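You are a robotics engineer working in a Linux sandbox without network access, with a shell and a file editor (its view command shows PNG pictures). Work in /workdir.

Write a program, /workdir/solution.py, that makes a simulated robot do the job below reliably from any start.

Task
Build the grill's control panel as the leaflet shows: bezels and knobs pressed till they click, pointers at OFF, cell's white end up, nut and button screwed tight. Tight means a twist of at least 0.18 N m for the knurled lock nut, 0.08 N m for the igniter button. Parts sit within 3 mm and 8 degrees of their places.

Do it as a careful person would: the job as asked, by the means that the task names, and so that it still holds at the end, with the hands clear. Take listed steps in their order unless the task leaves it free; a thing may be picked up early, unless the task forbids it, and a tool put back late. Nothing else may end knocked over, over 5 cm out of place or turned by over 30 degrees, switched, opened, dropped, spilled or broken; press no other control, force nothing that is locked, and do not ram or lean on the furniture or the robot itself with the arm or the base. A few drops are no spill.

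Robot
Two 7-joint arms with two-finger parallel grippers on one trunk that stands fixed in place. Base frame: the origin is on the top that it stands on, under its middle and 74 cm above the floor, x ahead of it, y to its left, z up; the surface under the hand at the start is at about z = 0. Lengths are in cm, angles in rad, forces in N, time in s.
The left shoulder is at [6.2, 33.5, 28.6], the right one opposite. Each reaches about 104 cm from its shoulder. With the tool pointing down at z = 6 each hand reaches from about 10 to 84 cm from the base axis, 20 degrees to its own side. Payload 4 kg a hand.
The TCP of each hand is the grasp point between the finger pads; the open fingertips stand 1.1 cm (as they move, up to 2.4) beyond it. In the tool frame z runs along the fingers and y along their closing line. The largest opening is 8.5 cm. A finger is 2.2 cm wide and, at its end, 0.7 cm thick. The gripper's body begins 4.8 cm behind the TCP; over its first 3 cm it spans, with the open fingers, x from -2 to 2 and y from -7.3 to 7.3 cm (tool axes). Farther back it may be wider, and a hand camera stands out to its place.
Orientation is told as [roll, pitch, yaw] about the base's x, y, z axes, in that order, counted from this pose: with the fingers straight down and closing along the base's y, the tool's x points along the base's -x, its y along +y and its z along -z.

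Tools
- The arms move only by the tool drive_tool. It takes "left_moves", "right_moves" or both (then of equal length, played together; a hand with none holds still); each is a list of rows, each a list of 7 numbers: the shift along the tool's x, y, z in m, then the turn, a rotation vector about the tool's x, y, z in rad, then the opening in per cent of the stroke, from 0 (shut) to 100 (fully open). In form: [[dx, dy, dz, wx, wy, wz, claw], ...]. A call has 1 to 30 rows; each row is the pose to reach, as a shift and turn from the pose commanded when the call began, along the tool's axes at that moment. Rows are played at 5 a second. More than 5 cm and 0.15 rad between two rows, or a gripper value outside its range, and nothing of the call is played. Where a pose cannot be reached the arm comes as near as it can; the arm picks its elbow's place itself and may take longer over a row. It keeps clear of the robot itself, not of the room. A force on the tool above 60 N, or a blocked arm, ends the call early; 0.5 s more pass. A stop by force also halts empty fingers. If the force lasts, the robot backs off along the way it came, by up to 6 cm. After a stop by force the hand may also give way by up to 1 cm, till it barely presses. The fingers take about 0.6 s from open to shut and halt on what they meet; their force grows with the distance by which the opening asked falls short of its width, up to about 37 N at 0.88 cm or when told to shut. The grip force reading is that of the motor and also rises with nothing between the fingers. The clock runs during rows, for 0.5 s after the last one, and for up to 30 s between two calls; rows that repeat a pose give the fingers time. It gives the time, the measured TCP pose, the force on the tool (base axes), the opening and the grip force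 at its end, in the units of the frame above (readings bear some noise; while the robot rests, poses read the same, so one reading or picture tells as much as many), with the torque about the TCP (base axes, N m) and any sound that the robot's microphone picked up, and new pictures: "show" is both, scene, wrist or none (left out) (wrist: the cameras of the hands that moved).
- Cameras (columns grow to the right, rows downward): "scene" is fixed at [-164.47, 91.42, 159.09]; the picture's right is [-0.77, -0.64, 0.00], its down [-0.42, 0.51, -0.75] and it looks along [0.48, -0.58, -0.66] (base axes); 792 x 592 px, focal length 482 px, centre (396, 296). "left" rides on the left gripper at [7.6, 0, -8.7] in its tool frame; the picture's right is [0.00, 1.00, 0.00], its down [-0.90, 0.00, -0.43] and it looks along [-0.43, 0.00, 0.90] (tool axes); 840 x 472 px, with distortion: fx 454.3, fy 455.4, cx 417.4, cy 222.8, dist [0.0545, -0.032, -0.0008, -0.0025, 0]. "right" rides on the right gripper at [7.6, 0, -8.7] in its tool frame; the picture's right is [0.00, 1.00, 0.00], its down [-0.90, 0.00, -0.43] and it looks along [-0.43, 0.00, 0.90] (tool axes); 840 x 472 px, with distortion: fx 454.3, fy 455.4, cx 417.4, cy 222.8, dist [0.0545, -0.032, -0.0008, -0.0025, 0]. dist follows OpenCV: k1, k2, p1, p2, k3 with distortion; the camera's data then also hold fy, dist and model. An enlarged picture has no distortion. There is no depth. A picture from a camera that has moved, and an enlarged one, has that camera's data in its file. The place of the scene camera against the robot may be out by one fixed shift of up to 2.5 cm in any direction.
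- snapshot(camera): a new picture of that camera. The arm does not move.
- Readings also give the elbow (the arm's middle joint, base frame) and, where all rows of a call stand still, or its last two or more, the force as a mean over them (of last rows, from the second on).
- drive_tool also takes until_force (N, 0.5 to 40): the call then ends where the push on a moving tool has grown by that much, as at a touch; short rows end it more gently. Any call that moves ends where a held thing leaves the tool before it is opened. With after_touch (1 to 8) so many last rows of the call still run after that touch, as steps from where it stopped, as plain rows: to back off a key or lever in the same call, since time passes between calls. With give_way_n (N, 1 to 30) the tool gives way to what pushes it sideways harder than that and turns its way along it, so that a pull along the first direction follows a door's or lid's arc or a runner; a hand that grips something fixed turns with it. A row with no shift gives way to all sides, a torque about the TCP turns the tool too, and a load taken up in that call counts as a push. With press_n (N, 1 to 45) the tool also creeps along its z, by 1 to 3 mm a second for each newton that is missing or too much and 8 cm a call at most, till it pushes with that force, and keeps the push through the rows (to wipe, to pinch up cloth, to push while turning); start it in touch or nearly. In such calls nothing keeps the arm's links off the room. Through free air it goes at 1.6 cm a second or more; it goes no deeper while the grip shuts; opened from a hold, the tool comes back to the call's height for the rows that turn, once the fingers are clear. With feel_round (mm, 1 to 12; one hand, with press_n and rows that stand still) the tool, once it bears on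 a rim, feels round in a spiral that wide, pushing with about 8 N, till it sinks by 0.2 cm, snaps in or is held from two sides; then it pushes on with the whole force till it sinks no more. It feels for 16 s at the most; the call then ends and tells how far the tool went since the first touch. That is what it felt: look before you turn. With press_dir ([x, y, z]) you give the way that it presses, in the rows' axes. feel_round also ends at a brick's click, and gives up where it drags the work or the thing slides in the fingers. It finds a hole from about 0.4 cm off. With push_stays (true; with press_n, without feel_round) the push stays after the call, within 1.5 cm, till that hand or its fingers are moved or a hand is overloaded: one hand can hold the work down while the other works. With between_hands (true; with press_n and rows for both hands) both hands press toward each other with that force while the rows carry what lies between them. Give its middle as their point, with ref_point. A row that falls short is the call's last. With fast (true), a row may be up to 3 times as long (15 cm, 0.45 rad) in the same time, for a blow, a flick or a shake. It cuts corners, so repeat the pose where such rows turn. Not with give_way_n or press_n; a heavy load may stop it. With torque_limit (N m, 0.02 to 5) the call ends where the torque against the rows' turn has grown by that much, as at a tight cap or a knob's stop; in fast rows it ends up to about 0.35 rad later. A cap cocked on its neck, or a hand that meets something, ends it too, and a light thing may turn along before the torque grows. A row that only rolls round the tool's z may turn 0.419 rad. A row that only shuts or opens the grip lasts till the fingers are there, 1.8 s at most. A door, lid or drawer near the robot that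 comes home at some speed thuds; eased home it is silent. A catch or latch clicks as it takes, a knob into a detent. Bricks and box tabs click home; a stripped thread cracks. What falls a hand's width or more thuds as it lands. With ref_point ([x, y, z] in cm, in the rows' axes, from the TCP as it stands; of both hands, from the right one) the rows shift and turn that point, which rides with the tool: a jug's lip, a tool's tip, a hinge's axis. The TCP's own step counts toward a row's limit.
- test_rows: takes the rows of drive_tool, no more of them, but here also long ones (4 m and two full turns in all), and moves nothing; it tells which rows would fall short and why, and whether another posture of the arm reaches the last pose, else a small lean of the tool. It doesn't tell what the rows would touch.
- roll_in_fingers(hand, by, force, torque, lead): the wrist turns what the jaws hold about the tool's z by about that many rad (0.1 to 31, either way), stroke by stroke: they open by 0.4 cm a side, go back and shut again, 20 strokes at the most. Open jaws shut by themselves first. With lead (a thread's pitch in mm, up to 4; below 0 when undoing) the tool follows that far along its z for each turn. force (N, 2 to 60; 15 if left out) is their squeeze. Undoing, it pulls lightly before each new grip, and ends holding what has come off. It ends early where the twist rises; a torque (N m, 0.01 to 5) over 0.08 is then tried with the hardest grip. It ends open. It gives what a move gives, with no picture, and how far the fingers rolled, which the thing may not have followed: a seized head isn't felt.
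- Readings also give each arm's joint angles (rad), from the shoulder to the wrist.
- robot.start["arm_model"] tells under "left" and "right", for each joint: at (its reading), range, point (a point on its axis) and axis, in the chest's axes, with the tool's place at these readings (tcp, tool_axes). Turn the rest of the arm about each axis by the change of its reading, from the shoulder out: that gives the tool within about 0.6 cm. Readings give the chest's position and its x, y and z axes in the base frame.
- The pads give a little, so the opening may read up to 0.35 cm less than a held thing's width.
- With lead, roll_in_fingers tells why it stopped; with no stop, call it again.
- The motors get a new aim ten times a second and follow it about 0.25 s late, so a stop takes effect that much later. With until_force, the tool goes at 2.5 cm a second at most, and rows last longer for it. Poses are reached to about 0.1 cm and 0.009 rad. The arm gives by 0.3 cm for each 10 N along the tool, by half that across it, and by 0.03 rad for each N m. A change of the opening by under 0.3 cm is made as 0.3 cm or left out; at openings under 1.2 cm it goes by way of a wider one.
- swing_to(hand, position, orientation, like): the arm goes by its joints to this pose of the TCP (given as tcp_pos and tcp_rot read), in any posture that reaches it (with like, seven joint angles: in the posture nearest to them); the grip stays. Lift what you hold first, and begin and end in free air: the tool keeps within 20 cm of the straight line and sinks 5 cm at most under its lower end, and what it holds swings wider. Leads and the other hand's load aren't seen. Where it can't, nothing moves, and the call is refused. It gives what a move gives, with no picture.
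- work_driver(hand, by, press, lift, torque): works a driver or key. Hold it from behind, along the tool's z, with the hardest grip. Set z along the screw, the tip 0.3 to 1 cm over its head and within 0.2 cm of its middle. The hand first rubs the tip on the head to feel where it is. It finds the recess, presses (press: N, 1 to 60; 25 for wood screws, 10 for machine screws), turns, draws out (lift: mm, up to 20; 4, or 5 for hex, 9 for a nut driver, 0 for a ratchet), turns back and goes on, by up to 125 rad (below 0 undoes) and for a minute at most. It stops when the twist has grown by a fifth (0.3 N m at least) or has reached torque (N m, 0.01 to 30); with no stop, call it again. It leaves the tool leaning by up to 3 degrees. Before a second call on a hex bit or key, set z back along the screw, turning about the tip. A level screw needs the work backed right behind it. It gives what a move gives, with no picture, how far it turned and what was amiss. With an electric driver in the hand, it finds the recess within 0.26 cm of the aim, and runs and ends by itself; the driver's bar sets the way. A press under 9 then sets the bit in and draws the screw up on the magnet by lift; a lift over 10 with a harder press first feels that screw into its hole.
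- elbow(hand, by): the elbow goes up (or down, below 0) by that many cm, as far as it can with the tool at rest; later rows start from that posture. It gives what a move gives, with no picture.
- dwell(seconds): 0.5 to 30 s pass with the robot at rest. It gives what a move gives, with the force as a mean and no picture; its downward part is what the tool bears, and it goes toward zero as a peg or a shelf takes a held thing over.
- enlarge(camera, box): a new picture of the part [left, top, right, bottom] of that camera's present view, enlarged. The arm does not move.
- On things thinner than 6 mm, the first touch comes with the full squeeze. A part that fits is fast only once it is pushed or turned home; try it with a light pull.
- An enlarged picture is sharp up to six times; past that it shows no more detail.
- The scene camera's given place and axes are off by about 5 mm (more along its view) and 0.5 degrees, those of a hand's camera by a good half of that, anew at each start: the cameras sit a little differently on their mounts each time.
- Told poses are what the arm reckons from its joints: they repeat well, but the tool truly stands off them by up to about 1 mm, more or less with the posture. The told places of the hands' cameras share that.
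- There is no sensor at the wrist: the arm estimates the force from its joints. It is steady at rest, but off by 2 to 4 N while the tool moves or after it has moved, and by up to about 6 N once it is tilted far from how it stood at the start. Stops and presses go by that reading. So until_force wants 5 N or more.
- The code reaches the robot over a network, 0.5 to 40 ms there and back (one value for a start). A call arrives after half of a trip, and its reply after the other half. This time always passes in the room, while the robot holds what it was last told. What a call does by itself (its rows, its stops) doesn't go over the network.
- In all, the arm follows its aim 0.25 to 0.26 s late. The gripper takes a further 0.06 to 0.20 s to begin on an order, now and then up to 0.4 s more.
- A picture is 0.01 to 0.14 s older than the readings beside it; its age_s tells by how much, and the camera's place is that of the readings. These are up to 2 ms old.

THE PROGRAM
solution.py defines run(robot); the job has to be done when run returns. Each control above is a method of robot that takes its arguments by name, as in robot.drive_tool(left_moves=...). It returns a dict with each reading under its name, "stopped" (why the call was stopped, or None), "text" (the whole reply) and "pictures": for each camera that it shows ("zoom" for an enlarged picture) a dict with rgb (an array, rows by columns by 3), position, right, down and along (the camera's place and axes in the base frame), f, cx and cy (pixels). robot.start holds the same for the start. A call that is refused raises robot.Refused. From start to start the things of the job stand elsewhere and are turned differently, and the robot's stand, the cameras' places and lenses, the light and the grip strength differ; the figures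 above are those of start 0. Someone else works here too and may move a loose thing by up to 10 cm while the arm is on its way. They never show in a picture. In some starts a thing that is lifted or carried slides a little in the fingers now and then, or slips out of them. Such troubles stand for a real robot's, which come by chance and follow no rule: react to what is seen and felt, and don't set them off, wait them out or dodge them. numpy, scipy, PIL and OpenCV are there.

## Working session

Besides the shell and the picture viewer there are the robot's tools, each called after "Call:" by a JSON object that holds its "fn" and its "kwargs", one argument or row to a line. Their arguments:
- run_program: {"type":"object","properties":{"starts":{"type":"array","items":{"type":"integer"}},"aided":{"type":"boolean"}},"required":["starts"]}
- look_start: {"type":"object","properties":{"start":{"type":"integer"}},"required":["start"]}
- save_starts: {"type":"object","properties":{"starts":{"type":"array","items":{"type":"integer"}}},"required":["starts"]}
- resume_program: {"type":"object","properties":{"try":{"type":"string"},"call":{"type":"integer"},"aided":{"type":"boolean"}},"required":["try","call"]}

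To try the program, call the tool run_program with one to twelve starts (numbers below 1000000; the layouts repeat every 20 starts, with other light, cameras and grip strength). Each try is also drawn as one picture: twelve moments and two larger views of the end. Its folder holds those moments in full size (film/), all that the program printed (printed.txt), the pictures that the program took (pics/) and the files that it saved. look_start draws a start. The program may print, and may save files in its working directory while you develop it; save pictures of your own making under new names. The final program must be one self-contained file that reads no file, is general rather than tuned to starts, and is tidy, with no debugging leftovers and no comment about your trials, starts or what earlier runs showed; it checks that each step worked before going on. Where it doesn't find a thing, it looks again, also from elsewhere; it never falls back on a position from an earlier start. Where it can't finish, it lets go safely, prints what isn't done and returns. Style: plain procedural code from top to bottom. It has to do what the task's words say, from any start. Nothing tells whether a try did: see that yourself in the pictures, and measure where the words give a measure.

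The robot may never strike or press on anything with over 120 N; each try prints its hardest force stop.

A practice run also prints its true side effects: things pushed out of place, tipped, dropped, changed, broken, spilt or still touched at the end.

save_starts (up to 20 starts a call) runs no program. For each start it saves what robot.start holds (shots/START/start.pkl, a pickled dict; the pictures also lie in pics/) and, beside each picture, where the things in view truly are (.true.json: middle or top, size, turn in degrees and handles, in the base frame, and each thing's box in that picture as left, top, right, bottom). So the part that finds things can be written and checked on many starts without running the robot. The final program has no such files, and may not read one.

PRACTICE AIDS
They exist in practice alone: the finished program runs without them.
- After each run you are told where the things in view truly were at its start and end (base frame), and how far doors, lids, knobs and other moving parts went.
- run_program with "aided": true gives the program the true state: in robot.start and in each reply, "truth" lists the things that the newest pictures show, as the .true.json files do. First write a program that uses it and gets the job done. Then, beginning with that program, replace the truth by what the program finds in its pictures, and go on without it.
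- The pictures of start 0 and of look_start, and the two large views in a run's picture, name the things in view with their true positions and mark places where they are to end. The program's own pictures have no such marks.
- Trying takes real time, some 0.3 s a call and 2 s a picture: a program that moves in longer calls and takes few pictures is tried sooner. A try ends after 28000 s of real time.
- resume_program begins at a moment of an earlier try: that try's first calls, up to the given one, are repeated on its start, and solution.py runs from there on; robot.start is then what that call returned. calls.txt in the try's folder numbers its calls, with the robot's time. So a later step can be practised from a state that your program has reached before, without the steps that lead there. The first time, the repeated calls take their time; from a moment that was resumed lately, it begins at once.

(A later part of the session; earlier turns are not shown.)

```bash
cd /workdir; cat src/e_room.py src/f_survey.py
```

```text
# ---------------------------------------------------------------- room for the hands

def frame_of(thing):
    """A thing's own frame; a fallen one has a lie, which is that frame counted from its place."""
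    return place_frame(thing['place']) @ thing.get('lie', np.eye(4))


def posts_of(thing):
    if 'lie' in thing:
        return np.insert(out_of(frame_of(thing), filling(SHAPES[thing['kind']])[::5]), 3, 0.3, axis=1) + [0, 0, 0.2, 0]
    bulk = np.array(BULK[thing['kind']], float)
    return np.column_stack([spread(bulk, thing['place']), bulk[:, 3]])


def obstacles(without=None):
    return np.vstack([world['posts']] + [posts_of(thing) for thing in world['things'] if thing is not without])


def hand_balls(opening):
    """The hand, its camera and the wrist as balls (x, y, z, radius) in the tool's frame."""
    y, tip = opening / 2, fingertip(opening)
    half = [(x, y + 0.35, tip - back, 0.5) for x in (-0.7, 0.7) for back in (0.5, 1.7, 2.9)]
    half += [(0, y + 1.0, tip - 4.6, 1.4), (0, y + 1.9, tip - 5.4, 1.5), (0, 5.0, -8.0, 1.9)]
    half += [(x, y, -9.8, 1.6) for x, y in ((-3.2, 1.3), (-1.5, 3.2), (1.5, 3.2), (3.2, 1.3))]
    body = [(0, 0, -7, 2.2), (4.5, 0, -12, 3.0), (8.2, 0, -10, 3.2)] + [(0, 0, z, 5.0) for z in (-13, -18, -24, -WRIST)]
    return np.array(half + [(x, -y, z, radius) for x, y, z, radius in half] + body)


def gaps(balls, pose, posts):
    """How far each ball of a hand at this pose is from the nearest post that reaches up to it."""
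    centres = balls[:, :3] @ tool_axes(pose).T + pose[:3]
    posts = posts[(np.abs(posts[:, :2] - centres[-1, :2] / 2 - pose[:2] / 2).max(1) < 27)
                  & (posts[:, 2] > (centres[:, 2] - balls[:, 3]).min() - 0.05)]
    if not len(posts):
        return np.full(len(balls), 20.0)
    aside = cdist(centres[:, :2], posts[:, :2]) - posts[:, 3]
    above = np.maximum(centres[:, 2:] - posts[:, 2], 0)
    return np.where(above > 0, np.hypot(np.maximum(aside, 0), above), aside).min(1) - balls[:, 3]


def awkwardness(hand, poses, opening, posts):
    """A cost for working at these poses: for nearness to things and to the ends of the arm's reach."""
    balls, cost = hand_balls(opening), 0.0
    large = balls[:, 3] > 1
    for pose in poses:
        length = np.linalg.norm(wrist(hand, pose))
        to_stop = abs(wrap(twist(hand, pose)))
        heights = balls[large, :3] @ tool_axes(pose)[2] + pose[2] - balls[large, 3]
        if not 24.6 < length < 72.6 or to_stop < 0.25 or heights.min() < 0.7:
            return math.inf
        room = gaps(balls, pose, posts)
        if room.min() < -0.4:
            return math.inf
        cost += 3 * (ramp(room[~large], 1.5, -0.4) ** 2).sum() + 20 * ramp(room.min(), 0.1, -0.4)
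        cost += 20 * ramp(room[large].min(), 3.5, -0.4) ** 3
        cost += 2.5 * ramp(to_stop, 1.1, 0.25) + ramp(length, 27, 24.6) + 4 * ramp(length, 57, 72)
        cost += 3 * ramp(-SIDE[hand] * azimuth(hand, pose), 1.1, 1.7)
    return cost / len(poses)


def route(hand, start, goal, opening, load=None):
    """Poses from start to goal, crossing as low as the hand and its load pass clear of everything."""
    start, goal = np.array(start), wound(hand, goal)
    balls, posts = hand_balls(opening), obstacles(load and load['thing'])
    if load:
        radius = min(BULK[load['thing']['kind']][0][3], 3.0)
        balls = np.vstack([[*load['at'] - [0, 0, radius], radius], balls])
    balls[:, 2] += 1.5
    least = min(gaps(balls, start, posts).min(), gaps(balls, goal, posts).min(), 1.8) - 0.3
    for z in np.arange(max(start[2], goal[2]), 35, 2.0) if max(start[2], goal[2]) < 35 else [max(start[2], goal[2])]:
        poses = arc(hand, start, goal, z)
        if all(gaps(balls, pose, posts).min() > least for pose in in_steps(poses[0], poses[1:], 3.0)):
            break
    return poses + [goal]


def in_reach(robot, hand, poses, opening):
    try:
        text = robot.test_rows(**rows_to(hand, poses, opening))['text']
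    except robot.Refused as why:
        log('test refused', why)  # dev
        return False
    if 'every row is in reach' not in text: log('   test', hand, np.array(poses[-1]), text.split('(', 1)[-1][:70])  # dev
    return 'every row is in reach' in text


def rise(robot, hand):
    move(robot, hand, [raised(here(hand), max(0.0, 32 - here(hand)[2]))], world['opening'][hand])


def ready(robot, hand, goal=None):
    """Brings the hand high over the bench's middle, in the arm's plainest posture, twisted as the goal needs."""
    pose = np.array([43, 16 * SIDE[hand], 32, 0, 0], float)
    pose[3] = azimuth(hand, pose) + (math.pi if goal is None else np.clip(twist(hand, goal), 0.5, TAU - 0.5))
    rise(robot, hand)
    if not swing(robot, hand, pose):
        move(robot, hand, arc(hand, here(hand), pose, 32), world['opening'][hand])
        swing(robot, hand, pose)


def park(robot, hand):
    spot = wound(hand, [14, 62 * SIDE[hand], HIGH, -SIDE[hand] * TAU / 4, 0])
    rise(robot, hand)
    if here(hand)[0] > 48 or not swing(robot, hand, spot):
        ready(robot, hand)
        swing(robot, hand, spot)
    world['working'] = None


def use(robot, hand, goal=None):
    """Makes this empty hand the working one, with the other out of its way and its joints set for the goal."""
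    if world['working'] == OTHER[hand]:
        park(robot, OTHER[hand])
    far_round = goal is not None and abs(twist(hand, goal) - twist(hand, here(hand))) > 1.3
    if world['working'] != hand or far_round or abs(reading(hand, 'joint angles')[2]) > 0.45:
        ready(robot, hand, goal)
    world['working'] = hand


def straighten(robot, hand):
    """Lifts an elbow that has strayed to the side."""
    if abs(reading(hand, 'joint angles')[2]) > 0.45 and abs(here(hand)[4]) < 0.1:
        try:
            note(robot.elbow(hand=hand, by=12))
        except robot.Refused:
            pass


def travel(robot, hand, goal, opening, load=None):
    """Takes the hand over everything to the goal. False if it did not get there."""
    if not load:
        use(robot, hand, goal)
    way = route(hand, here(hand), goal, opening, load)
    if not (in_reach(robot, hand, way, opening) and move(robot, hand, way, opening)):
        return False
    straighten(robot, hand)
    if abs(reading(hand, 'joint angles')[2]) > 0.7: log('   posture', hand, here(hand), reading(hand, 'joint angles'))  # dev
    return np.linalg.norm(here(hand)[:3] - goal[:3]) < 1.0 and np.abs(wrap(here(hand)[3:] - goal[3:])).max() < 0.1


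# ---------------------------------------------------------------- looking the bench over

NEAR_STATIONS = [(20, 62, 0.15), (20, 52, 0.3), (20, 40, 0.445), (22, 24, 0.445), (24, 8, 0.445)]
FAR_STATIONS = [(-5, 60, 0.15), (-1, 48, 0.3), (0, 36, 0.445), (0, 21, 0.445), (0, 6, 0.445)]
SURE, DOUBTFUL = 1.35, 0.9


def stations(hand, far=None):
    """Poses from which a hand's camera looks down on its half of the bench: the near row, or one at x = far."""
    row = NEAR_STATIONS if far is None else [(far + x, y, pitch) for x, y, pitch in FAR_STATIONS]
    return [np.array([x, y * SIDE[hand], HIGH - (0 if far is None else 3), SIDE[hand] * TAU / 4, pitch]) for x, y, pitch in row]


def look_from(robot, hand, poses):
    views = []
    for pose in poses:
        pose = wound(hand, pose)
        if views or not swing(robot, hand, pose):
            move(robot, hand, [raised(here(hand), max(0.0, pose[2] - here(hand)[2])), pose], FULL_OPENING)
        views.append(look(robot, hand))
    return views


def find_jig(views):
    found = search(views, MARKS['jig'], (44, 0, 0), 40, 40)
    log('jig', [(round(f[0], 2), np.round(f[1], 2).tolist()) for f in found[:2]])  # dev
    return found[0][1] if found and found[0][0] > 0.7 else None


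def calibrate(robot, hand, jig, views):
    """Finds how the camera sits on its mount, and where the jig is for this arm, from the manifold's holes."""
    holes = np.array([(x, y, 3.2) for x, y in ROW])
    spots = spread(np.array([(ROW_X, y, 0) for y in (-12, -8.5, 0, 8.5, 12)]), jig)
    x, y, _ = min(spots, key=lambda spot: abs(np.linalg.norm(spot[:2] - shoulder(hand)[:2]) - 44))
    views = list(views)
    for k, twist in enumerate(np.linspace(0.8, TAU - 0.8, 6)):
        pose = np.array([x, y, (19, 13)[k % 2], azimuth(hand, [x, y, 0, 0, 0]) + twist, 0])
        way = arc(hand, here(hand), pose, 32) + [pose] if k == 0 else [pose]
        if in_reach(robot, hand, way, FULL_OPENING) and move(robot, hand, way, FULL_OPENING):
            views.append(look(robot, hand))
            straighten(robot, hand)
    for half in (1.2, 0.3):
        sightings = []
        for view in views:
            for k, hole in enumerate(spread(holes, jig)):
                for likeness, place in search([view], MARKS['hole'], hole * [1, 1, 0], half, 1):
                    where = place_frame(place)
                    share, where = fit_edges([view], [ring(0.45, 3.2, 24)], where, where, trials(0.1, 0.1, 0, 0, 0, 0), (1, 1, 0, 0, 0, 0))
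                    if likeness > 0.6 and share > 0.3:
                        sightings.append((view, k, project(view, where[:3, 3] + [0, 0, 3.2])))
        if len(sightings) < 8:
            raise Unfinished('the ' + hand + ' camera could not be checked against the jig')

        def misses(guess):
            points = spread(holes, [*guess[6:8], 0, guess[8]])
            return np.concatenate([(project(view, points[k], guess[:6]) - pixel) / view['f']
                                   * min(25, np.linalg.norm(points[k] - view['position'])) for view, k, pixel in sightings]
                                  + [0.03 * guess[:3], 2 * guess[3:6]])

        guess = np.array([*world['mount'][hand], *jig[[0, 1, 3]]])
        for loss in ('soft_l1', 'cauchy'):
            guess = least_squares(misses, guess, loss=loss, f_scale=0.05).x
        world['mount'][hand], jig = guess[:6], np.array([*guess[6:8], 0, wrap(guess[8])])
    log('calibrated', hand, len(sightings), 'median miss', np.median(np.abs(misses(guess))), guess[:3], guess[3:6] * 1000, jig)  # dev
    return jig


def bare_bench(view):
    """The pixels that show plain bench."""
    light = cv2.morphologyEx(hues(view['rgb'])[..., 2], cv2.MORPH_CLOSE, np.ones((5, 5)))
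    rough = cv2.morphologyEx(cv2.GaussianBlur(light, (0, 0), 1.0), cv2.MORPH_GRADIENT, np.ones((5, 5)))
    patches, _ = ndimage.label((cv2.medianBlur(colours(view)['wood'], 5) > 200) & (rough < 0.2))
    large = (np.bincount(patches.ravel())[patches] > 4000) & (patches > 0)
    return cv2.erode(large.astype(np.uint8), np.ones((5, 5)))


def map_bench(views, jig):
    """Notes where the bench is bare, and whatever else stands on it or behind it, as posts."""
    corner = np.array([-20, -90, 0])
    cells = np.moveaxis(np.indices((110, 180, 29)), 0, -1) + corner
    clear, hit, votes = np.zeros(cells.shape[:3], bool), np.zeros(cells.shape[:3], bool), np.zeros(cells.shape[:3], int)
    for view in views:
        pixels = np.array([project(view, row) for row in cells], np.float32)
        clear |= (sample(bare_bench(view), pixels) > 0) & shown(view, pixels)
        others = sorted(views, key=lambda other: np.linalg.norm(other['position'] - view['position']))[1:7]
        index = np.round(stereo_points(view, others) - corner).astype(int)
        seen = np.zeros_like(hit)
        seen[tuple(index[((index >= 0) & (index < hit.shape)).all(1)].T)] = True
        hit |= seen
        votes += ndimage.binary_dilation(seen)
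    low = cells[..., 2] < 7
    solid = hit & (votes >= 2) & (low | ~clear)
    solid &= ndimage.binary_dilation((solid & low).any(2))[..., None]
    tops, bare, xy = (solid * cells[..., 2]).max(2).astype(float), clear[..., 0], cells[:, :, 0, :2]
    known = np.vstack([posts_of(thing) for thing in world['things']])
    apart = np.array([(cdist(row, known[:, :2]) - known[:, 3]).min(1) for row in xy])
    tops[(apart < 2.5) & (tops < 11) | (apart < 1.0)] = 0
    # Stereo finds only some of a group of thin uprights, so the whole group counts as high as the highest.
    groups, count = ndimage.label(ndimage.binary_fill_holes((tops > 2) & (xy[..., 0] < jig[0] + 22)))
    highest = np.r_[0, ndimage.maximum(tops, groups, range(1, count + 1))][groups]
    tops = np.where(ndimage.binary_erosion(highest > 11), highest + 0.5, tops)
    # It also misses the tops of the leaflets, which lean back from where they begin to hide the bench.
    hidden = ndimage.binary_opening(~bare & (apart > 1.0) & (xy[..., 0] > jig[0] + 22), np.ones((7, 9)))
    tops = np.maximum(tops, ndimage.grey_dilation(np.minimum(1.45 * np.cumsum(hidden, 0), 27) * hidden, (1, 3)))
    wall = xy[bare.sum(1) > 10][:, 0, 0].max() + 1
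    tops[xy[..., 0] >= wall] = 0
    fixed = [(wall + 1, y, 200, 1.0) for y in range(-110, 110)] + [(0, 0, 70, 3.0), (0, 0, 8, 4.8)]
    fixed += [(*shoulder(hand)[:2], 36, 4.8) for hand in SIDE]
    world['posts'] = np.vstack([np.column_stack([xy[tops > 0], tops[tops > 0], np.zeros((tops > 0).sum())]), fixed])
    free = ndimage.binary_closing(bare | (apart < 2.0), np.ones((2, 2)))
    world['bare'] = xy[ndimage.binary_erosion(free, np.ones((9, 9)))].astype(float)
    world['bench'] = xy[ndimage.binary_closing(np.pad(free, 9), np.ones((15, 15)))[9:-9, 9:-9]].astype(float)
    log('wall', wall, 'posts', len(world['posts']))  # dev
    pickle.dump((tops, bare), open('map.pkl', 'wb'))  # dev


def seat_place(hand, kind, seat):
    jig = world['jig'][hand]
    return np.array([*spread(np.array([[*seat, PARTS[kind]['z']]]), jig)[0], jig[3]])


def loose(kind):
    return [thing for thing in world['things'] if thing['kind'] == kind and not thing['built']]


def missing(kind):
    return len(PARTS[kind]['seats']) - sum(thing['kind'] == kind for thing in world['things'])


def enter(kind, place, **more):
    """Lists a part; what the map held there was the part itself."""
    thing, posts = dict(kind=kind, place=place, built=False, failures=0, relays=0, **more), world['posts']
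    own = posts_of(thing)
    apart = (cdist(posts[:, :2], own[:, :2]) - own[:, 3]).min(1)
    world['posts'] = posts[(apart > 2.0) | (posts[:, 2] > own[:, 2].max() + 3) | (posts[:, 3] > 0)]
    world['things'].append(thing)


def sought_in_vain(kind, place):
    """How often such a part has been thought to be here, and was not."""
    return sum(kind == other and np.linalg.norm(place[:2] - spot) < 2 for other, spot in world['false'])


def on_bench(place):
    return 'bench' not in world or np.linalg.norm(world['bench'] - place[:2], axis=1).min() <= 1.5


def is_free(kind, place):
    """Whether a part could stand there: on the bench, where nothing else is known and it was not sought in vain."""
    if sought_in_vain(kind, place) > 1 or not on_bench(place):
        return False
    taken = np.vstack([posts_of(thing) for thing in world['things']] + [world['posts'][world['posts'][:, 2] > 9]])
    return kind == 'panel' or (np.linalg.norm(taken[:, :2] - place[:2], axis=1) > np.maximum(taken[:, 3] + 0.3, 0.8)).all()


def nearest_views(views, place, apart=0):
    """Three views of this place from near by, taken if possible from this far apart."""
    views, chosen = [view for view in views if shown(view, project(view, spread(ring(2, 2, 6), place))).all()], []
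    while views and len(chosen) < 3:
        costs = [math.dist(view['position'], place[:3]) - min([apart] + [math.dist(view['position'], other['position']) for other in chosen])
                 for view in views]
        chosen.append(views.pop(np.argmin(costs)))
    return chosen


def borne_out(views, kind, place):
    """The share of a thing's edges that the nearest views of this place show."""
    return np.mean(sorted(fit_place(view, kind, place, 0.5)[0] for view in nearest_views(views, place))[-2:] or [0.0])


def candidates(views, kinds, middle, half):
    """Where the views may show parts of these kinds that are not yet known, each with a score, the clearest first."""
    found = []
    for kind in filter(missing, kinds):
        for likeness, place in search(views, MARKS[kind], middle, half, 45, lambda place: is_free(kind, place)):
            if likeness > 0.3:
                share = borne_out(views, kind, place)
                found.append((likeness + share + min(0, 3 * (share - 0.4)), kind, place))
    return sorted(found, key=lambda item: -item[0])


def list_things(found, least):
    """Lists the candidates that score this much, as far as parts are missing."""
    for score, kind, place in found:
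        if score > least and missing(kind) and is_free(kind, place):
            enter(kind, place)
            log('found', kind, score, place, versus_truth(kind, place))  # dev


def as_fallen(kind, where):
    """The place of a part in this frame, such that its handle is taken as if it stood there, and its lie."""
    height = PARTS[kind].get('handle', PARTS[kind]['grip'])[1]
    x, y, z = out_of(where, np.array([[0, 0, height + 1]]))[0]
    lowest = out_of(where, filling(SHAPES[kind]))[:, 2].min()
    leaning = math.atan2(where[1, 2], where[0, 2]) if abs(where[2, 2]) < 0.96 else 0.0
    place = np.array([x, y, max(z - 1, lowest + 0.1, 0.2) - height, leaning])
    return dict(place=place, lie=np.linalg.inv(place_frame(place)) @ where)


def could_rest(place):
    """Whether a part could rest at this height there: on the bench or a listed thing, and not inside anything."""
    posts = obstacles()
    aside = np.linalg.norm(posts[:, :2] - place[:2], axis=1) - np.maximum(posts[:, 3], 0.9)
    beside = (aside < 1.5) & (posts[:, 3] > 0)
    return on_bench(place) and posts[aside < -0.2, 2].max(initial=0) - 0.5 < place[2] < posts[beside, 2].max(initial=0) + 0.5


def in_the_open(place):
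    """Whether a place is too far from all known things to be mistaken for a part of one."""
    posts = obstacles()
    return (np.linalg.norm(posts[:, :2] - place[:2], axis=1) > posts[:, 3] + 0.5 + 0.3 * np.minimum(posts[:, 2], 8)).all()


def close_views(robot, spot):
    """Pictures of a spot from close above it, from three sides as far as the better placed hand gets there."""
    hand = min(SIDE, key=lambda hand: abs(math.dist(spot[:2], shoulder(hand)[:2]) - 40) + 8 * (hand != world['working']))
    views = []
    for turn in azimuth(hand, [*spot[:3], 0, 0]) + np.array([1, 3, 5]) * TAU / 6:
        poses = [np.array([*spot[:2], z, turn, 0]) for z in (spot[2] + 18, 27, 32)]
        poses = [pose for pose in poses if awkwardness(hand, [pose], FULL_OPENING, obstacles()) < 10]
        if poses and travel(robot, hand, poses[0], FULL_OPENING):
            views.append(look(robot, hand))
    return views


def list_fallen(robot, views, kind, likely):
    """Lists a lost part that lies at a likely place, on the bench, the jig or the panel, or sits loosely in its seat."""
    (colour, radius, least), last, best, examined = FALLEN[kind], world['lost'][kind], None, []
    patches = [patch for z in (0, 1.4, 3.0, 6.3)
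               for patch in search(views, ([(colour, ring(radius, 1.1), 0.75)], []), (30, last[1], z), 65, 500, could_rest)]
    patches.sort(key=lambda patch: math.dist(patch[1][:2], last[:2]) - 12 * patch[0] - 25 * in_the_open(patch[1]))
    seats = [seat_place('left', kind, seat) + [0, 0, 0.5, 0] for seat in PARTS[kind]['seats']]
    known = [thing['place'][:2] for thing in world['things'] if not thing['built'] or thing['kind'] == kind]
    for spot in likely + [place for _, place in patches[:18]] + [seat for seat in seats if math.dist(seat[:2], last[:2]) < 3]:
        if best is not None and math.dist(spot[:2], out_of(best, filling(SHAPES[kind])).mean(0)[:2]) > 4:
            continue
        if all(math.dist(spot[:2], other[:2]) > 4 for other in examined):
            count = len(views)  # dev
            views, examined = views + close_views(robot, spot), examined + [spot]
            for view in views[count:]: save('close_' + kind, view, kind=kind, things=[dict(t) for t in world['things']], spot=spot)  # dev
        near = nearest_views(views, spot, 20)
        if len(near) > 1:
            score, where = fit_fallen(near, kind, spot)
            score += 0.06 * in_the_open(where[:, 3])
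            new = all(math.dist(where[:2, 3], other) > 1.5 for other in known)
            log('   fallen?', kind, spot[:3], score, where[:3, 3], 'tilt', math.acos(np.clip(where[2, 2], -1, 1)), [round(v['tool'][2]) for v in near])  # dev
            if score > least and new and sought_in_vain(kind, as_fallen(kind, where)['place']) < 4:
                least, best = score, where
    if best is not None:
        log('found fallen', kind, least, out_of(best, np.array([[1.2 * (kind == 'valve'), 0, HEIGHT[kind] / 2]]))[0], [(t['centre'], t['tilt']) for t in TRUTH.values() if t['name'] == NAMES[kind] and math.dist(t['centre'][:2], best[:2, 3]) < 6][-1:])  # dev
        enter(kind, **as_fallen(kind, best))


def take_stock(views):
    """Lists the parts and maps the rest; a doubtful part counts only if the map leaves room for it."""
    jig = world['jig']['left']
    list_things(candidates(views, ['panel'], (32, jig[1], 0), 62), DOUBTFUL)
    found = candidates(views, PARTS, (32, jig[1], 0), 62)
    world['dbg'] = found  # dev
    list_things(found, SURE)
    map_bench(views, jig)
    list_things(found, DOUBTFUL)


def survey(robot):
    """Finds the jig, the parts and all that is in the way, and calibrates both hand cameras."""
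    views = {}
    for hand in SIDE:
        x, y, _, yaw, _ = here(hand)
        move(robot, hand, [[min(x, 40), y, 38, yaw, 0], [32, 0.4 * y + 24 * SIDE[hand], HIGH, yaw, 0]], FULL_OPENING)
        swing(robot, hand, wound(hand, [32, 45 * SIDE[hand], HIGH, SIDE[hand] * TAU / 4, 0]))
    for shift in (0, 9):
        for hand in SIDE:
            views[hand] = views.get(hand, []) + look_from(robot, hand, [pose + [shift, 0, 0, 0, 0] for pose in stations(hand)])
            world['wood'][hand] = wood_hue(views[hand])
            park(robot, hand)
        jig = find_jig(views['left'] + views['right'])
        if jig is not None:
            break
    else:
        raise Unfinished('the jig was not found')
    world['far'] = min(jig[0] + 27, 54)
    for hand in SIDE:
        views[hand] += look_from(robot, hand, stations(hand, world['far']))
        ready(robot, hand)
        world['jig'][hand] = calibrate(robot, hand, jig, views[hand])
        park(robot, hand)
    world['things'].append(dict(kind='jig', place=world['jig']['left'], built=True))
    take_stock(views['left'] + views['right'])


def look_again(robot, kind, near=None):
    """Looks for a missing part: round where it was last known, or else over the whole bench from new places."""
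    if near is not None:
        world['lost'][kind] = near
    for shift in ((0, 0, 0, 0, 0), (5, 6, -3, 0, 0), (-5, -6, -3, 0, 0))[:3 if near is None else 1]:
        views, found = [], []
        for hand in sorted(SIDE, key=lambda hand: -SIDE[hand] * (1 if near is None else near[1])):
            poses = [pose + shift for pose in stations(hand) + stations(hand, world['far'] - max(shift[0], 0))[::-1]]
            poses = [pose for pose in poses if near is None or np.linalg.norm(pose[:2] - near[:2] - [0, 6 * SIDE[hand]]) < 36]
            if poses and missing(kind):
                use(robot, hand)
                rise(robot, hand)
                views += look_from(robot, hand, poses)
                for view in views[-len(poses):]: save('again_' + kind, view, kind=kind, things=[dict(t) for t in world['things']], near=near)  # dev
                found = candidates(views, [kind], (32, world['jig'][hand][1], 0), 62)
                list_things(found, SURE)
                ready(robot, hand)
        if views and missing(kind) and kind in world['lost'] and kind in FALLEN:
            list_fallen(robot, views, kind, [place for score, _, place in found[:2] if score > DOUBTFUL])
        list_things(found, DOUBTFUL)
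```

```bash
cd /workdir; for r in runs/029_start7[3-9] runs/026_start6[7-9]; do echo $r; grep -E -B3 "rolled" $r/log.txt | grep -E "rolled|lowered|pressed" | cut -c1-150; done; cat dev/odd.sh; cat dev/part.sh
```

```text
runs/029_start73
[497]   lowered [0.008, 0.095, 0.503, -0.007, 0.001] [-0.2, -1.3, 1.1]
[570]   rolled 17.977 None [27.02, 3.95, 8.79, -1.749, -0.007]
[593]   rolled 0.733 the twist at the wrist rose to the torque asked for [27.09, 3.93, 8.84, 1.403, 0.002]
[653]   lowered [0.083, 0.021, 0.716, 0.0, 0.002] [-1.4, 0.8, 0.4]
[723]   rolled 16.93 None [27.02, 3.95, 10.64, -1.758, -0.016]
[748]   rolled 1.658 the twist at the wrist rose to the torque asked for [27.13, 3.98, 10.6, 0.539, 0.007]
runs/029_start74
[517]   lowered [0.034, 0.023, 0.614, 0.001, 0.003] [1.4, 0.0, 1.4]
[585]   rolled 14.312 None [17.16, -15.99, 9.14, -1.749, -0.002]
[623]   rolled 4.712 the twist at the wrist rose to the torque asked for [17.18, -16.0, 9.04, 0.805, -0.005]
[756]   lowered [0.032, 0.027, 0.692, 0.001, -0.005] [1.9, -0.9, 1.2]
[823]   rolled 14.312 None [17.18, -16.02, 10.79, -1.752, -0.01]
[860]   rolled 4.276 the twist at the wrist rose to the torque asked for [17.17, -15.99, 10.65, 1.04, 0.007]
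runs/029_start75
[981]   lowered [0.033, -0.007, 0.61, 0.0, -0.007] [-0.6, 0.6, -0.6]
[1049]   rolled 16.057 None [27.15, -11.03, 9.2, -1.651, -0.012]
[1076]   rolled 2.356 the twist at the wrist rose to the torque asked for [27.16, -10.99, 9.17, -0.451, 0.006]
[1324]   lowered [0.025, -0.035, 0.643, 0.002, 0.004] [0.7, -0.7, -1.3]
[1393]   rolled 15.882 None [27.18, -10.97, 10.68, -1.492, -0.014]
[1419]   rolled 2.513 the twist at the wrist rose to the torque asked for [27.07, -10.97, 10.63, -0.23, 0.006]
runs/029_start76
[707]   lowered [-0.0, -0.003, 0.602, 0.002, -0.002] [-1.2, -0.5, 1.4]
[776]   rolled 14.486 None [27.17, -5.95, 9.05, -1.668, -0.003]
[814]   rolled 4.259 the twist at the wrist rose to the torque asked for [27.16, -5.93, 8.92, 1.068, 0.005]
[874]   lowered [-0.039, 0.001, 0.648, 0.0, 0.003] [-2.8, 1.3, -0.6]
[940]   rolled 14.137 None [27.1, -6.06, 10.71, -1.572, -0.005]
[978]   rolled 4.276 the twist at the wrist rose to the torque asked for [27.16, -5.91, 10.61, 1.094, 0.004]
runs/029_start77
[649]   pressed {} [0.022, 0.014, 2.066, -0.007, -0.005] [-1.7, 3.3, 8.5] 
[653]   pressed {'feel_round': 4} [-0.108, 0.064, 0.366, 0.002, 0.012] [-0.8, -0.4, 2.0] : it sank and bears again, or is held from two sides; the com
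[725]   rolled 17.279 None [22.14, 4.13, 8.82, -1.836, 0.0]
[750]   rolled 1.658 the twist at the wrist rose to the torque asked for [22.1, 4.05, 8.75, 0.581, -0.009]
[811]   lowered [0.014, -0.001, 0.65, 0.001, 0.004] [-2.2, 1.1, 0.7]
[879]   rolled 14.835 None [22.12, 4.06, 10.6, -2.009, 0.007]
[916]   rolled 3.822 the twist at the wrist rose to the torque asked for [22.12, 4.03, 10.43, 1.368, -0.005]
runs/029_start78
[2657]   lowered [-0.035, -0.025, 0.59, 0.002, -0.0] [-0.1, -0.6, 1.6]
[2724]   rolled 7.924 None [27.14, -26.03, 9.21, -0.478, 0.009]
[2784]   rolled 7.016 None [27.07, -26.18, 9.08, -1.601, 0.012]
[2833]   rolled 0.576 the grip shut on nothing [27.16, -26.14, 9.82, -0.024, 0.005]
runs/029_start79
[929]   lowered [0.078, -0.024, 0.616, 0.0, -0.002] [-1.4, 0.1, -1.3]
[1000]   rolled 17.104 None [27.3, -0.97, 9.02, -1.658, -0.014]
[1026]   rolled 1.658 the twist at the wrist rose to the torque asked for [27.27, -0.95, 8.92, 0.66, -0.002]
[1671]   lowered [-0.028, -0.029, 0.633, -0.0, -0.003] [-1.3, 1.1, -0.6]
[1739]   rolled 14.486 None [27.35, -0.97, 10.84, -1.656, 0.0]
[1776]   rolled 4.276 the twist at the wrist rose to the torque asked for [27.27, -0.96, 10.78, 1.33, 0.002]
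runs/026_start67
[672]   lowered [-0.017, -0.024, 0.581, -0.0, 0.0] [0.4, 1.6, 1.0]
[740]   rolled 14.486 None [27.09, -6.04, 9.18, -1.653, -0.005]
[779]   rolled 4.259 the twist at the wrist rose to the torque asked for [27.12, -5.96, 9.09, 0.991, 0.004]
[848]   lowered [-0.004, -0.042, 0.621, 0.0, -0.005] [1.2, 0.0, 2.1]
[916]   rolled 14.486 None [27.1, -6.0, 10.67, -1.663, -0.009]
[953]   rolled 4.276 the twist at the wrist rose to the torque asked for [27.16, -5.93, 10.54, 1.232, 0.005]
runs/026_start68
[508]   lowered [-0.034, -0.003, 0.582, 0.0, -0.001] [0.0, 2.4, 1.0]
[577]   rolled 14.486 None [27.12, -1.04, 8.98, -1.665, 0.005]
[615]   rolled 4.276 the twist at the wrist rose to the torque asked for [27.07, -1.13, 8.8, 1.026, -0.005]
[677]   lowered [-0.093, 0.032, 0.661, 0.0, -0.0] [-0.8, 1.9, 1.4]
[744]   rolled 14.486 None [27.08, -1.04, 10.72, -1.66, -0.007]
[782]   rolled 4.276 the twist at the wrist rose to the torque asked for [27.08, -0.99, 10.58, 1.209, -0.002]
runs/026_start69
[543]   lowered [-0.009, 0.018, 0.588, -0.0, 0.0] [0.4, 0.3, 2.5]
[610]   rolled 13.963 None [27.11, -15.92, 9.1, -1.395, 0.009]
[649]   rolled 4.712 the twist at the wrist rose to the torque asked for [27.07, -16.03, 9.0, 0.742, -0.004]
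[713]   lowered [-0.035, -0.019, 0.598, 0.002, 0.0] [-0.4, -2.3, 0.3]
[777]   rolled 13.963 None [27.14, -15.89, 10.58, -1.398, 0.011]
[814]   rolled 4.73 the twist at the wrist rose to the torque asked for [27.1, -15.95, 10.51, 1.087, -0.005]
#!/bin/bash
# unusual lines of a run's logs
for d in /workdir/runs/$1_start*; do echo "== ${d##*/} $(grep -c choose $d/log.txt) picks, $(grep -c relay $d/log.txt) relays, $(tail -1 $d/log.txt)"; grep -E "STOP|NOT|SLID|NO |DROP|refused|posture|thud|crack|sight \w+ None|Error|pressed" $d/log.txt | grep -v "row 1 (.* hand): the held thing left" | cut -c1-${2:-150} | head -${3:-14}; done
#!/bin/bash
# part.sh run from to [width]
awk -v a=$2 -v b=$3 '{t=substr($1,2)+0} t>=a && t<=b' /workdir/runs/$1/log.txt | grep -av "   test" | cut -c1-${4:-170}
```

```bash
cd /workdir; cat src/d_vision.py
```

```text
# ---------------------------------------------------------------- the pictures

def ramp(value, zero, one):
    return np.clip((value - zero) / (one - zero), 0, 1)


def hues(rgb):
    """Red over green, green over blue, and brightness, all as logarithms."""
    logs = np.log(cv2.GaussianBlur(rgb.astype(np.float32), (0, 0), 0.7) + 4)
    return np.dstack([logs[..., 0] - logs[..., 1], logs[..., 1] - logs[..., 2], logs.mean(2)])


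def wood_hue(views):
    """The bench's colour as this camera shows it: the commonest brown in its pictures."""
    seen = np.concatenate([hues(view['rgb'])[:280:4, ::4].reshape(-1, 3) for view in views])
    brown = seen[(seen[:, 0] > 0.12) & (seen[:, 1] > 0.22) & (seen[:, 2] > 3.4)]
    hue = np.median(brown, 0)
    for _ in range(3):
        hue = np.median(brown[np.abs(brown - hue)[:, :2].max(1) < 0.08], 0)
    return hue


def colours(view):
    """How much each pixel looks like each material, judged against the bench's wood."""
    if 'colours' not in view:
        a, b, light = np.moveaxis(hues(view['rgb']) - world['wood'][view['hand']], 2, 0)
        bleached, reddish = -1.35 * a - 1.89 * b, 0.81 * a - 0.58 * b
        grey = ramp(bleached, 0.3, 0.6) * ramp(np.abs(reddish), 0.18, 0.09)
        green = ramp(reddish, -0.12, -0.22) * ramp(a, -0.18, -0.3)
        maps = {'grey': grey, 'white': grey * ramp(light, -0.3, 0.1), 'green': green,
                'plain': ramp(bleached, 0.6, 0.3) * ramp(np.abs(reddish), 0.25, 0.12),
                'wood': ramp(np.abs(bleached), 0.6, 0.3) * ramp(np.abs(reddish), 0.11, 0.06),
                'brass': ramp(reddish, -0.04, -0.1) * ramp(bleached, 0.75, 0.4) * (1 - green),
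                'pale': ramp(bleached, 0.0, 0.5), 'orange': ramp(reddish, 0.04, 0.13), 'red': ramp(reddish, 0.3, 0.5),
                'dark': ramp(light, -0.1, -0.5), 'undark': ramp(light, -1.2, -0.6),
                'black': ramp(light, -0.8, -1.4)}
        view['colours'] = {name: (255 * image).astype(np.uint8) for name, image in maps.items()}
    return view['colours']


def as_view(picture, hand, tool, opening):
    view = {name: picture[name] for name in ('rgb', 'f', 'fy', 'cx', 'cy', 'dist')}
    return dict(view, hand=hand, tool=tool, opening=opening, position=np.array(picture['position'], float),
                axes=np.column_stack([picture['right'], picture['down'], picture['along']]).astype(float))


def look(robot, hand):
    picture = note(robot.snapshot(camera=hand))['pictures'][hand]
    TRUTH.update({(t['name'], tuple(t['centre'])): t for t in world['now'].get('truth', [])})  # dev
    return as_view(picture, hand, measured(hand), reading(hand, 'opening'))


def camera(view, mount=None):
    """The camera's place and axes, corrected by how it was found to sit on its mount."""
    mount = world['mount'][view['hand']] if mount is None else mount
    return view['position'] + view['axes'] @ mount[:3], view['axes'] @ Rotation.from_rotvec(mount[3:6]).as_matrix()


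def project(view, points, mount=None):
    position, axes = camera(view, mount)
    seen = (points - position) @ axes
    depth = np.maximum(seen[..., 2], 1e-3)
    x, y = seen[..., 0] / depth, seen[..., 1] / depth
    k1, k2, p1, p2 = view['dist'][:4]
    r2 = np.minimum(x * x + y * y, 2.0)
    gain = 1 + k1 * r2 + k2 * r2 * r2
    x, y = x * gain + 2 * p1 * x * y + p2 * (r2 + 2 * x * x), y * gain + p1 * (r2 + 2 * y * y) + 2 * p2 * x * y
    return np.stack([view['cx'] + view['f'] * x, view['cy'] + view['fy'] * y], -1)


def shown(view, pixels):
    """Whether these pixels lie in the picture and clear of the fingers."""
    u, v = pixels[..., 0], pixels[..., 1]
    height, width = view['rgb'].shape[:2]
    free = (v < view['cy'] + 34 + 3 * view['opening']) | (np.abs(u - view['cx']) < 16 * view['opening'])
    return free & (u > 2) & (u < width - 3) & (v > 2) & (v < height - 3)


def sample(image, pixels):
    flat = pixels.reshape(-1, 2).astype(np.float32)
    grid = np.resize(flat, (len(flat) // 1024 + 1, 1024, 2))
    values = cv2.remap(image, grid, None, cv2.INTER_LINEAR, borderMode=cv2.BORDER_REPLICATE)
    return values.reshape(-1, *image.shape[2:])[:len(flat)].reshape(pixels.shape[:-1] + image.shape[2:])


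def spread(points, places):
    """The points of a thing for each of its places (x, y, z, yaw)."""
    x, y, z, yaw = np.moveaxis(np.asarray(places, float), -1, 0)[..., None]
    c, s = np.cos(yaw), np.sin(yaw)
    return np.stack([x + c * points[:, 0] - s * points[:, 1], y + s * points[:, 0] + c * points[:, 1], z + points[:, 2]], -1)


def likeness(views, marks, places):
    """From 0 to 1, how well each place shows the marks, in the two views that show them best."""
    scores, whole = np.zeros((len(views), len(places)), np.float32), np.zeros(len(places))
    for view, score in zip(views, scores):
        alive = np.flatnonzero(shown(view, project(view, places[:, :3] + [0, 0, marks[0][1][0, 2]])))
        whole[alive] += shown(view, project(view, spread(ring(2, 2, 4), places[alive]))).all(1)
        product = np.ones(len(alive))
        for colour, points, enough in marks:
            pixels = project(view, spread(points, places[alive]))
            visible = shown(view, pixels)
            share = (sample(colours(view)[colour], pixels) * visible).sum(1) / np.maximum(visible.sum(1), 0.5 * len(points))
            product = product * np.minimum(share / 255 / enough, 1) * (0.9 + 0.1 * share / 255)
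            alive, product = alive[product > 0.02], product[product > 0.02]
        score[alive] = product ** (2 / len(marks))
    return np.maximum(np.sort(scores, 0)[-2:].mean(0), 0.8 * scores.max(0) * (whole == 1))


def lattice(half, step, turns=(0.0,)):
    axis = np.arange(-half, half + step / 2, step)
    return np.stack(np.meshgrid(axis, axis, 0.0, turns, indexing='ij'), -1).reshape(-1, 4)


def search(views, marks, middle, half, count, allowed=lambda place: True):
    """The likeliest places of a thing with these marks in a square round middle, best first, each with its likeness."""
    round_marks, turned_marks = marks
    places = lattice(half, 0.3) + [*middle[:3], 0.0]
    scores = np.concatenate([likeness(views, round_marks, some) for some in np.array_split(places, len(places) // 20000 + 1)])
    places, scores = places[scores > 0.25], scores[scores > 0.25]
    steps = [(lattice(0.9, 0.3, np.arange(0, TAU, 0.07)), 1.0), (lattice(0.3, 0.1, np.arange(-4, 5) * 0.03), 0.98)]
    found = []
    while len(found) < count and scores.any():
        place = places[scores.argmax()]
        scores[np.linalg.norm(places[:, :2] - place[:2], axis=1) < 2.5] = 0
        if allowed(place):
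            for shifts, share in steps if turned_marks else [(lattice(0.6, 0.1), 0.98)]:
                near = likeness(views, round_marks + turned_marks, place + shifts)
                place = place + (shifts[near.argmax()] if share == 1 else shifts[near >= share * near.max()].mean(0))
            found.append((float(near.max()), place))
    return sorted(found, key=lambda item: -item[0])


def softened(view):
    if 'soft' not in view:
        view['soft'] = cv2.GaussianBlur(np.sqrt(view['rgb'].astype(np.float32) / 255 + 0.01), (0, 0), 0.7)
    return view['soft']


def edge_hits(image, pixels, across, span):
    """For each pixel the nearest strong edge within span pixels across its outline, and how clear an edge that is."""
    offsets, along = np.arange(-math.ceil(span) - 2, math.ceil(span) + 2.1, 0.5), across[:, None, ::-1] * [-1, 1]
    lines = [sample(image, pixels[:, None] + offsets[:, None] * across[:, None] + k * along) for k in (-1.5, 0, 1.5)]
    profile = sum(lines) / 3
    slope = np.linalg.norm(profile[:, 4:] - profile[:, :-4], axis=2)
    before, at, after, offsets = slope[:, :-2], slope[:, 1:-1], slope[:, 2:], offsets[3:-3]
    peaks = at * (at >= before) * (at >= after)
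    best = np.arange(len(pixels)), np.argmax(peaks * np.exp(-(offsets / span) ** 2), 1)
    bend = np.minimum(before - 2 * at + after, -1e-9)
    offset = offsets[best[1]] + 0.25 * np.clip((before - after)[best] / bend[best], -1, 1)
    askew = np.linalg.norm(lines[2] - lines[0], axis=2)[:, 3:-3][best]
    return pixels + offset[:, None] * across, peaks[best] ** 2 / (peaks[best] ** 2 + askew ** 2 + 0.02 ** 2)


def visible_edges(view, kind, where, without=None):
    """The edges of a thing in the frame `where` that neither it, the fingers nor the built things hide."""
    eye, tip = camera(view)[0], fingertip(view['opening'])
    edges = edges_of(SHAPES[kind], into(where, eye))
    points = out_of(where, edges[:, :3])
    rays = (eye - points) / np.linalg.norm(eye - points, axis=1, keepdims=True)
    way = points[:, None] + (0.06 + 0.03 * np.arange(50) ** 1.45)[:, None] * rays[:, None]
    fingers = [solid('dark', tip - 9, tip, (1.15, 2.0), at=(0, side * (view['opening'] / 2 + 1.97), 0)) for side in (-1, 1)]
    hiders = [(SHAPES[kind], where), (fingers, tool_frame(view['tool']))]
    hiders += [(SHAPES[thing['kind']], place_frame(thing['place'])) for thing in world['things']
               if thing['built'] and thing is not without and thing['kind'] != kind]
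    clear = shown(view, project(view, points)) | (np.abs(into(hiders[1][1], points)[:, 1]) < view['opening'] / 2 + 0.1)
    clear &= (np.abs(project(view, points) - [420, 236]) < [415, 231]).all(1)
    for shape, at in hiders:
        clear[clear] = ~material(shape, into(at, way[clear])).any(1)
    return edges[clear]


def trials(*halves):
    """A lattice of changes (shift, turn) with these half widths."""
    steps = (0.1, 0.1, 0.1, 0.05, 0.05, 0.05)
    axes = [np.arange(-round(half / step), round(half / step) + 1) * step for half, step in zip(halves, steps)]
    return np.stack(np.meshgrid(*axes, indexing='ij'), -1).reshape(-1, 6)


def fit_edges(views, outlines, where, pivot, changes, doubt, coarse=1):
    """Lays an outline on each view, starting with the best of these changes about the pivot.

    Gives the share of the edges that the views then bear out, and the thing's frame."""
    def changed(changes):
        return pivot @ frame(changes[..., :3], Rotation.from_rotvec(changes[..., 3:]).as_matrix()) @ np.linalg.inv(pivot) @ where

    def pixels(changes, along=0.0):
        return np.concatenate([project(view, out_of(changed(changes), edges[:, :3] + along * edges[:, 3:])) + [0, k * len(view['rgb'])]
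                               for k, (view, edges) in enumerate(zip(views, outlines))], -2)

    def normals(change):
        along = pixels(change, 0.01) - pixels(change)
        return along[:, ::-1] * [-1, 1] / (np.linalg.norm(along, axis=1, keepdims=True) + 1e-9)

    if sum(map(len, outlines)) < 12:
        return 0.0, where
    image, middle = np.vstack([softened(view) for view in views]), out_of(where, np.vstack(outlines)[:, :3]).mean(0)
    scale = np.mean([view['f'] / np.linalg.norm(middle - view['position']) for view in views])
    aside, scores = max(1.2, 0.05 * coarse * scale) * normals(np.zeros(6)), []
    for some in np.array_split(changes, len(changes) // 400 + 1):
        at = pixels(some)
        slope = np.linalg.norm(sample(image, at + aside) - sample(image, at - aside), axis=-1)
        scores += list((slope / (slope + 0.08)).mean(1))
    change, stiffness = changes[np.argmax(scores)].copy(), np.diag((0.15 / (np.array(doubt) + 1e-4)) ** 2)
    for reach in (0.13 * coarse ** 0.5, 0.1 * coarse ** 0.25, 0.07):
        across = normals(change)
        hits, sharp = edge_hits(image, pixels(change), across, max(1.5, reach * scale))
        for _ in range(3):
            miss, *nudged = ((pixels(change + 1e-4 * np.eye(7, 6, -1)) - hits) * across).sum(-1) / scale
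            slopes = (np.array(nudged) - miss) / 1e-4
            weight = sharp / (1 + (miss / (0.5 * reach)) ** 2) ** 2
            change -= np.linalg.solve(slopes * weight @ slopes.T + stiffness, slopes @ (weight * miss) + stiffness @ change)
    return float((sharp * (np.abs(miss) < max(0.05, 1 / scale))).mean()), changed(change)


def fit_shape(views, kind, where, pivot, changes, doubt, without=None):
    """Fits a thing's visible edges, and once more with those that show where it was found."""
    for starts in (changes, np.zeros((1, 6))):
        share, found = fit_edges(views, [visible_edges(view, kind, where, without) for view in views], where, pivot, starts, doubt)
        where, pivot = found, found @ np.linalg.inv(where) @ pivot
    return share, where


def pointer_turn(view, where):
    """How far a knob's pointer stands from the x axis of this frame, or None if it does not show."""
    def along(image, turns, sides):
        strips = joined(*[stroke((0.55, y, 3.2), (1.7, y, 3.2), 12) for y in sides])
        values = sample(image, project(view, out_of(where, spread(strips, np.outer(turns, [0, 0, 0, 1])))))
        return values.reshape(len(turns), len(sides), 12, -1)

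    turns, sides, redness = np.arange(-180, 180) * TAU / 360, np.linspace(-0.4, 0.4, 41), hues(view['rgb']) @ np.float32([1.3, 0.3, 0])
    contrast = along(redness, turns, (-0.1, 0, 0.1)).mean((1, 2, 3)) - along(redness, turns, (-0.27, 0.27)).mean((1, 2, 3))
    view['pointer'] = contrast.max()  # dev
    if contrast.max() < 0.08:
        return None
    # The pointer's own line is surer than its bearing from the knob's middle.
    turn = turns[contrast.argmax()]
    rgb = along(cv2.GaussianBlur(view['rgb'].astype(np.float32), (0, 0), 0.7), [turn], sides)[0]
    profile = rgb / rgb[np.abs(sides) > 0.3].mean((0, 1)) @ [1, -0.6, -0.4]
    weights = ramp(profile / np.maximum(profile.max(0), 0.02), 0.35, 0.65) + 1e-6
    slope = np.polyfit([0, *np.linspace(0.55, 1.7, 12)], [0, *sides @ weights / weights.sum(0)], 1, w=[0.8] + [1] * 12)[0]
    return wrap(turn + slope)


def place_of(where):
    return np.array([*where[:3, 3], math.atan2(where[1, 0], where[0, 0])])


def fit_place(view, kind, place, half, without=None):
    """The place within half of this one at which a thing's edges fit the picture best, and their share that does."""
    where, turn = place_frame(place), 0.25 * ('faces' in PARTS[kind])
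    share, where = fit_shape([view], kind, where, where, trials(half, half, 0, 0, 0, turn), (2, 2, 0, 0, 0, turn), without)
    turn = pointer_turn(view, where) if kind == 'knob' else 0.0
    return (0.0, place) if turn is None else (share, place_of(where) + [0, 0, 0, turn])


def measure(view, kind, guess, handled):
    """The exact place of the thing that one close view shows near guess, or None."""
    likeness, place = (search([view], MARKS[kind], guess, 2.1, 1) + [(0.0, guess)])[0]
    starts = [guess] + [place + [0, 0, 0, turn] for turn in (np.arange(0, TAU, 0.5) if kind == 'valve' else [0])]
    fits = [fit_place(view, kind, start, 0.5 if 'faces' in PARTS[kind] else 1.2) for start in starts]
    share, place = max(fits, key=lambda fit: fit[0] + 0.07 * (fit is fits[0]))
    view['last'] = (likeness, share)  # dev
    # A part that has been handled may lean, and then looks much as if it stood.
    least = PARTS[kind]['share'] if handled else 0.24 if likeness > 0.5 else 0.36
    return place if share > least else None


def rightly_coloured(view, shape, points, where):
    """How far the pieces of a shape, filled by these points, show their own colours."""
    eye = into(where, camera(view)[0])
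    rays = (eye - points) / np.linalg.norm(eye - points, axis=1, keepdims=True)
    passed = material(shape, points[:, None] + np.linspace(7, 0, 36)[:, None] * rays[:, None])
    pieces, pixels = passed[np.arange(len(points)), (passed > 0).argmax(1)], project(view, out_of(where, points))
    return np.mean([sample(colours(view)[shape[piece - 1][0]], pixels[pieces == piece]).mean() / 255 for piece in set(pieces)])


def fit_fallen(views, kind, place):
    """A score and the frame for a part that rests on this place in any way, if it is there."""
    def rated(fit):
        share, where = fit
        colour = np.mean([rightly_coloured(view, SHAPES[kind], points, where) for view in views])
        return share * (0.2 + 0.8 * colour) * ramp(out_of(where, points)[:, 2].min(), -1.0, -0.3), where

    points, fits = filling(SHAPES[kind]), []
    middle, spins = points.mean(0), np.arange(4 if 'faces' in PARTS[kind] else 1) * TAU / 4
    for tilt, spin, yaw in itertools.product(np.arange(2 if kind in FLAT else 9) * TAU / 16, spins, np.arange(14) * TAU / 14):
        if not spin or math.sin(tilt) > 0.8:
            axes = turned(yaw, tilt) @ turned(spin)
            pivot = frame(place[:3] + [0, 0, 0.15 - ((points - middle) @ axes[2]).min()], np.eye(3))
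            where = pivot @ frame(-axes @ middle, axes)
            fits.append(fit_edges(views, [visible_edges(view, kind, where) for view in views], where, pivot,
                                  3 * trials(0.4, 0.4, 0.2, 0, 0, 0.05 * (len(spins) > 1)), (2, 2, 2, 0.2, 0.2, 0.5), 3))
    fits = sorted(fits, key=lambda fit: -fit[0])[:40]
    for count in (12, 4):
        fits = [fit_shape(views, kind, where, where @ frame(middle, np.eye(3)), 2 * trials(0.1, 0.1, 0.1, 0.05, 0.05, 0.05),
                          (2, 2, 2, 0.5, 0.5, 0.5)) for _, where in sorted(map(rated, fits), key=lambda fit: -fit[0])[:count]]
    return max(map(rated, fits), key=lambda fit: fit[0])


def stereo_points(view, others):
    """Points that stand clear of the bench, found by matching one view against its neighbours height by height."""
    def flat(view):
        lens = np.array([[view['f'], 0, view['cx']], [0, view['fy'], view['cy']], [0, 0, 1]])
        small = lens / [[3], [3], [1]]
        size = (view['rgb'].shape[1] // 3, view['rgb'].shape[0] // 3)
        pixels = np.dstack(cv2.initUndistortRectifyMap(lens, np.array(view['dist']), None, small, size, cv2.CV_32FC1))
        image = sample(np.log(cv2.GaussianBlur(view['rgb'].astype(np.float32), (0, 0), 1.6) + 10), pixels)
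        position, axes = camera(view)
        return image - cv2.blur(image, (9, 9)), shown(view, pixels).astype(np.float32), position, axes @ np.linalg.inv(small)

    def local(image):
        return cv2.blur(cv2.transform(image, np.ones((1, 3))), (7, 7))

    image, valid, position, rays = flat(view)
    others = [flat(other) for other in others]
    size, energy = valid.shape[::-1], local(image * image)
    heights = np.arange(0, 29, 0.4)
    match = np.zeros((len(heights), *valid.shape), np.float32)
    for k, z in enumerate(heights):
        alike = []
        for image2, valid2, position2, rays2 in others:
            warp = np.linalg.inv(rays2) @ (rays + np.outer(position - position2, rays[2]) / (z - position[2]))
            moved, seen = (cv2.warpPerspective(a, warp, size, flags=cv2.INTER_LINEAR | cv2.WARP_INVERSE_MAP) for a in (image2, valid2))
            alike.append(2 * local(image * moved) / (energy + local(moved * moved) + 0.002) * (cv2.blur(seen, (7, 7)) > 0.99))
        match[k] = np.sort(alike, 0)[-2:].mean(0)
    best = match.argmax(0)
    rival = np.where(np.abs(np.arange(len(heights))[:, None, None] - best) > 4, match, 0).max(0)
    v, u = np.nonzero((match.max(0) > np.maximum(0.6, rival + 0.15)) & (heights[best] > 1.5) & (cv2.blur(valid, (7, 7)) > 0.99))
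    directions = np.column_stack([u, v, np.ones(len(u))]) @ rays.T
    return position + directions * ((heights[best[v, u]] - position[2]) / directions[:, 2])[:, None]
```

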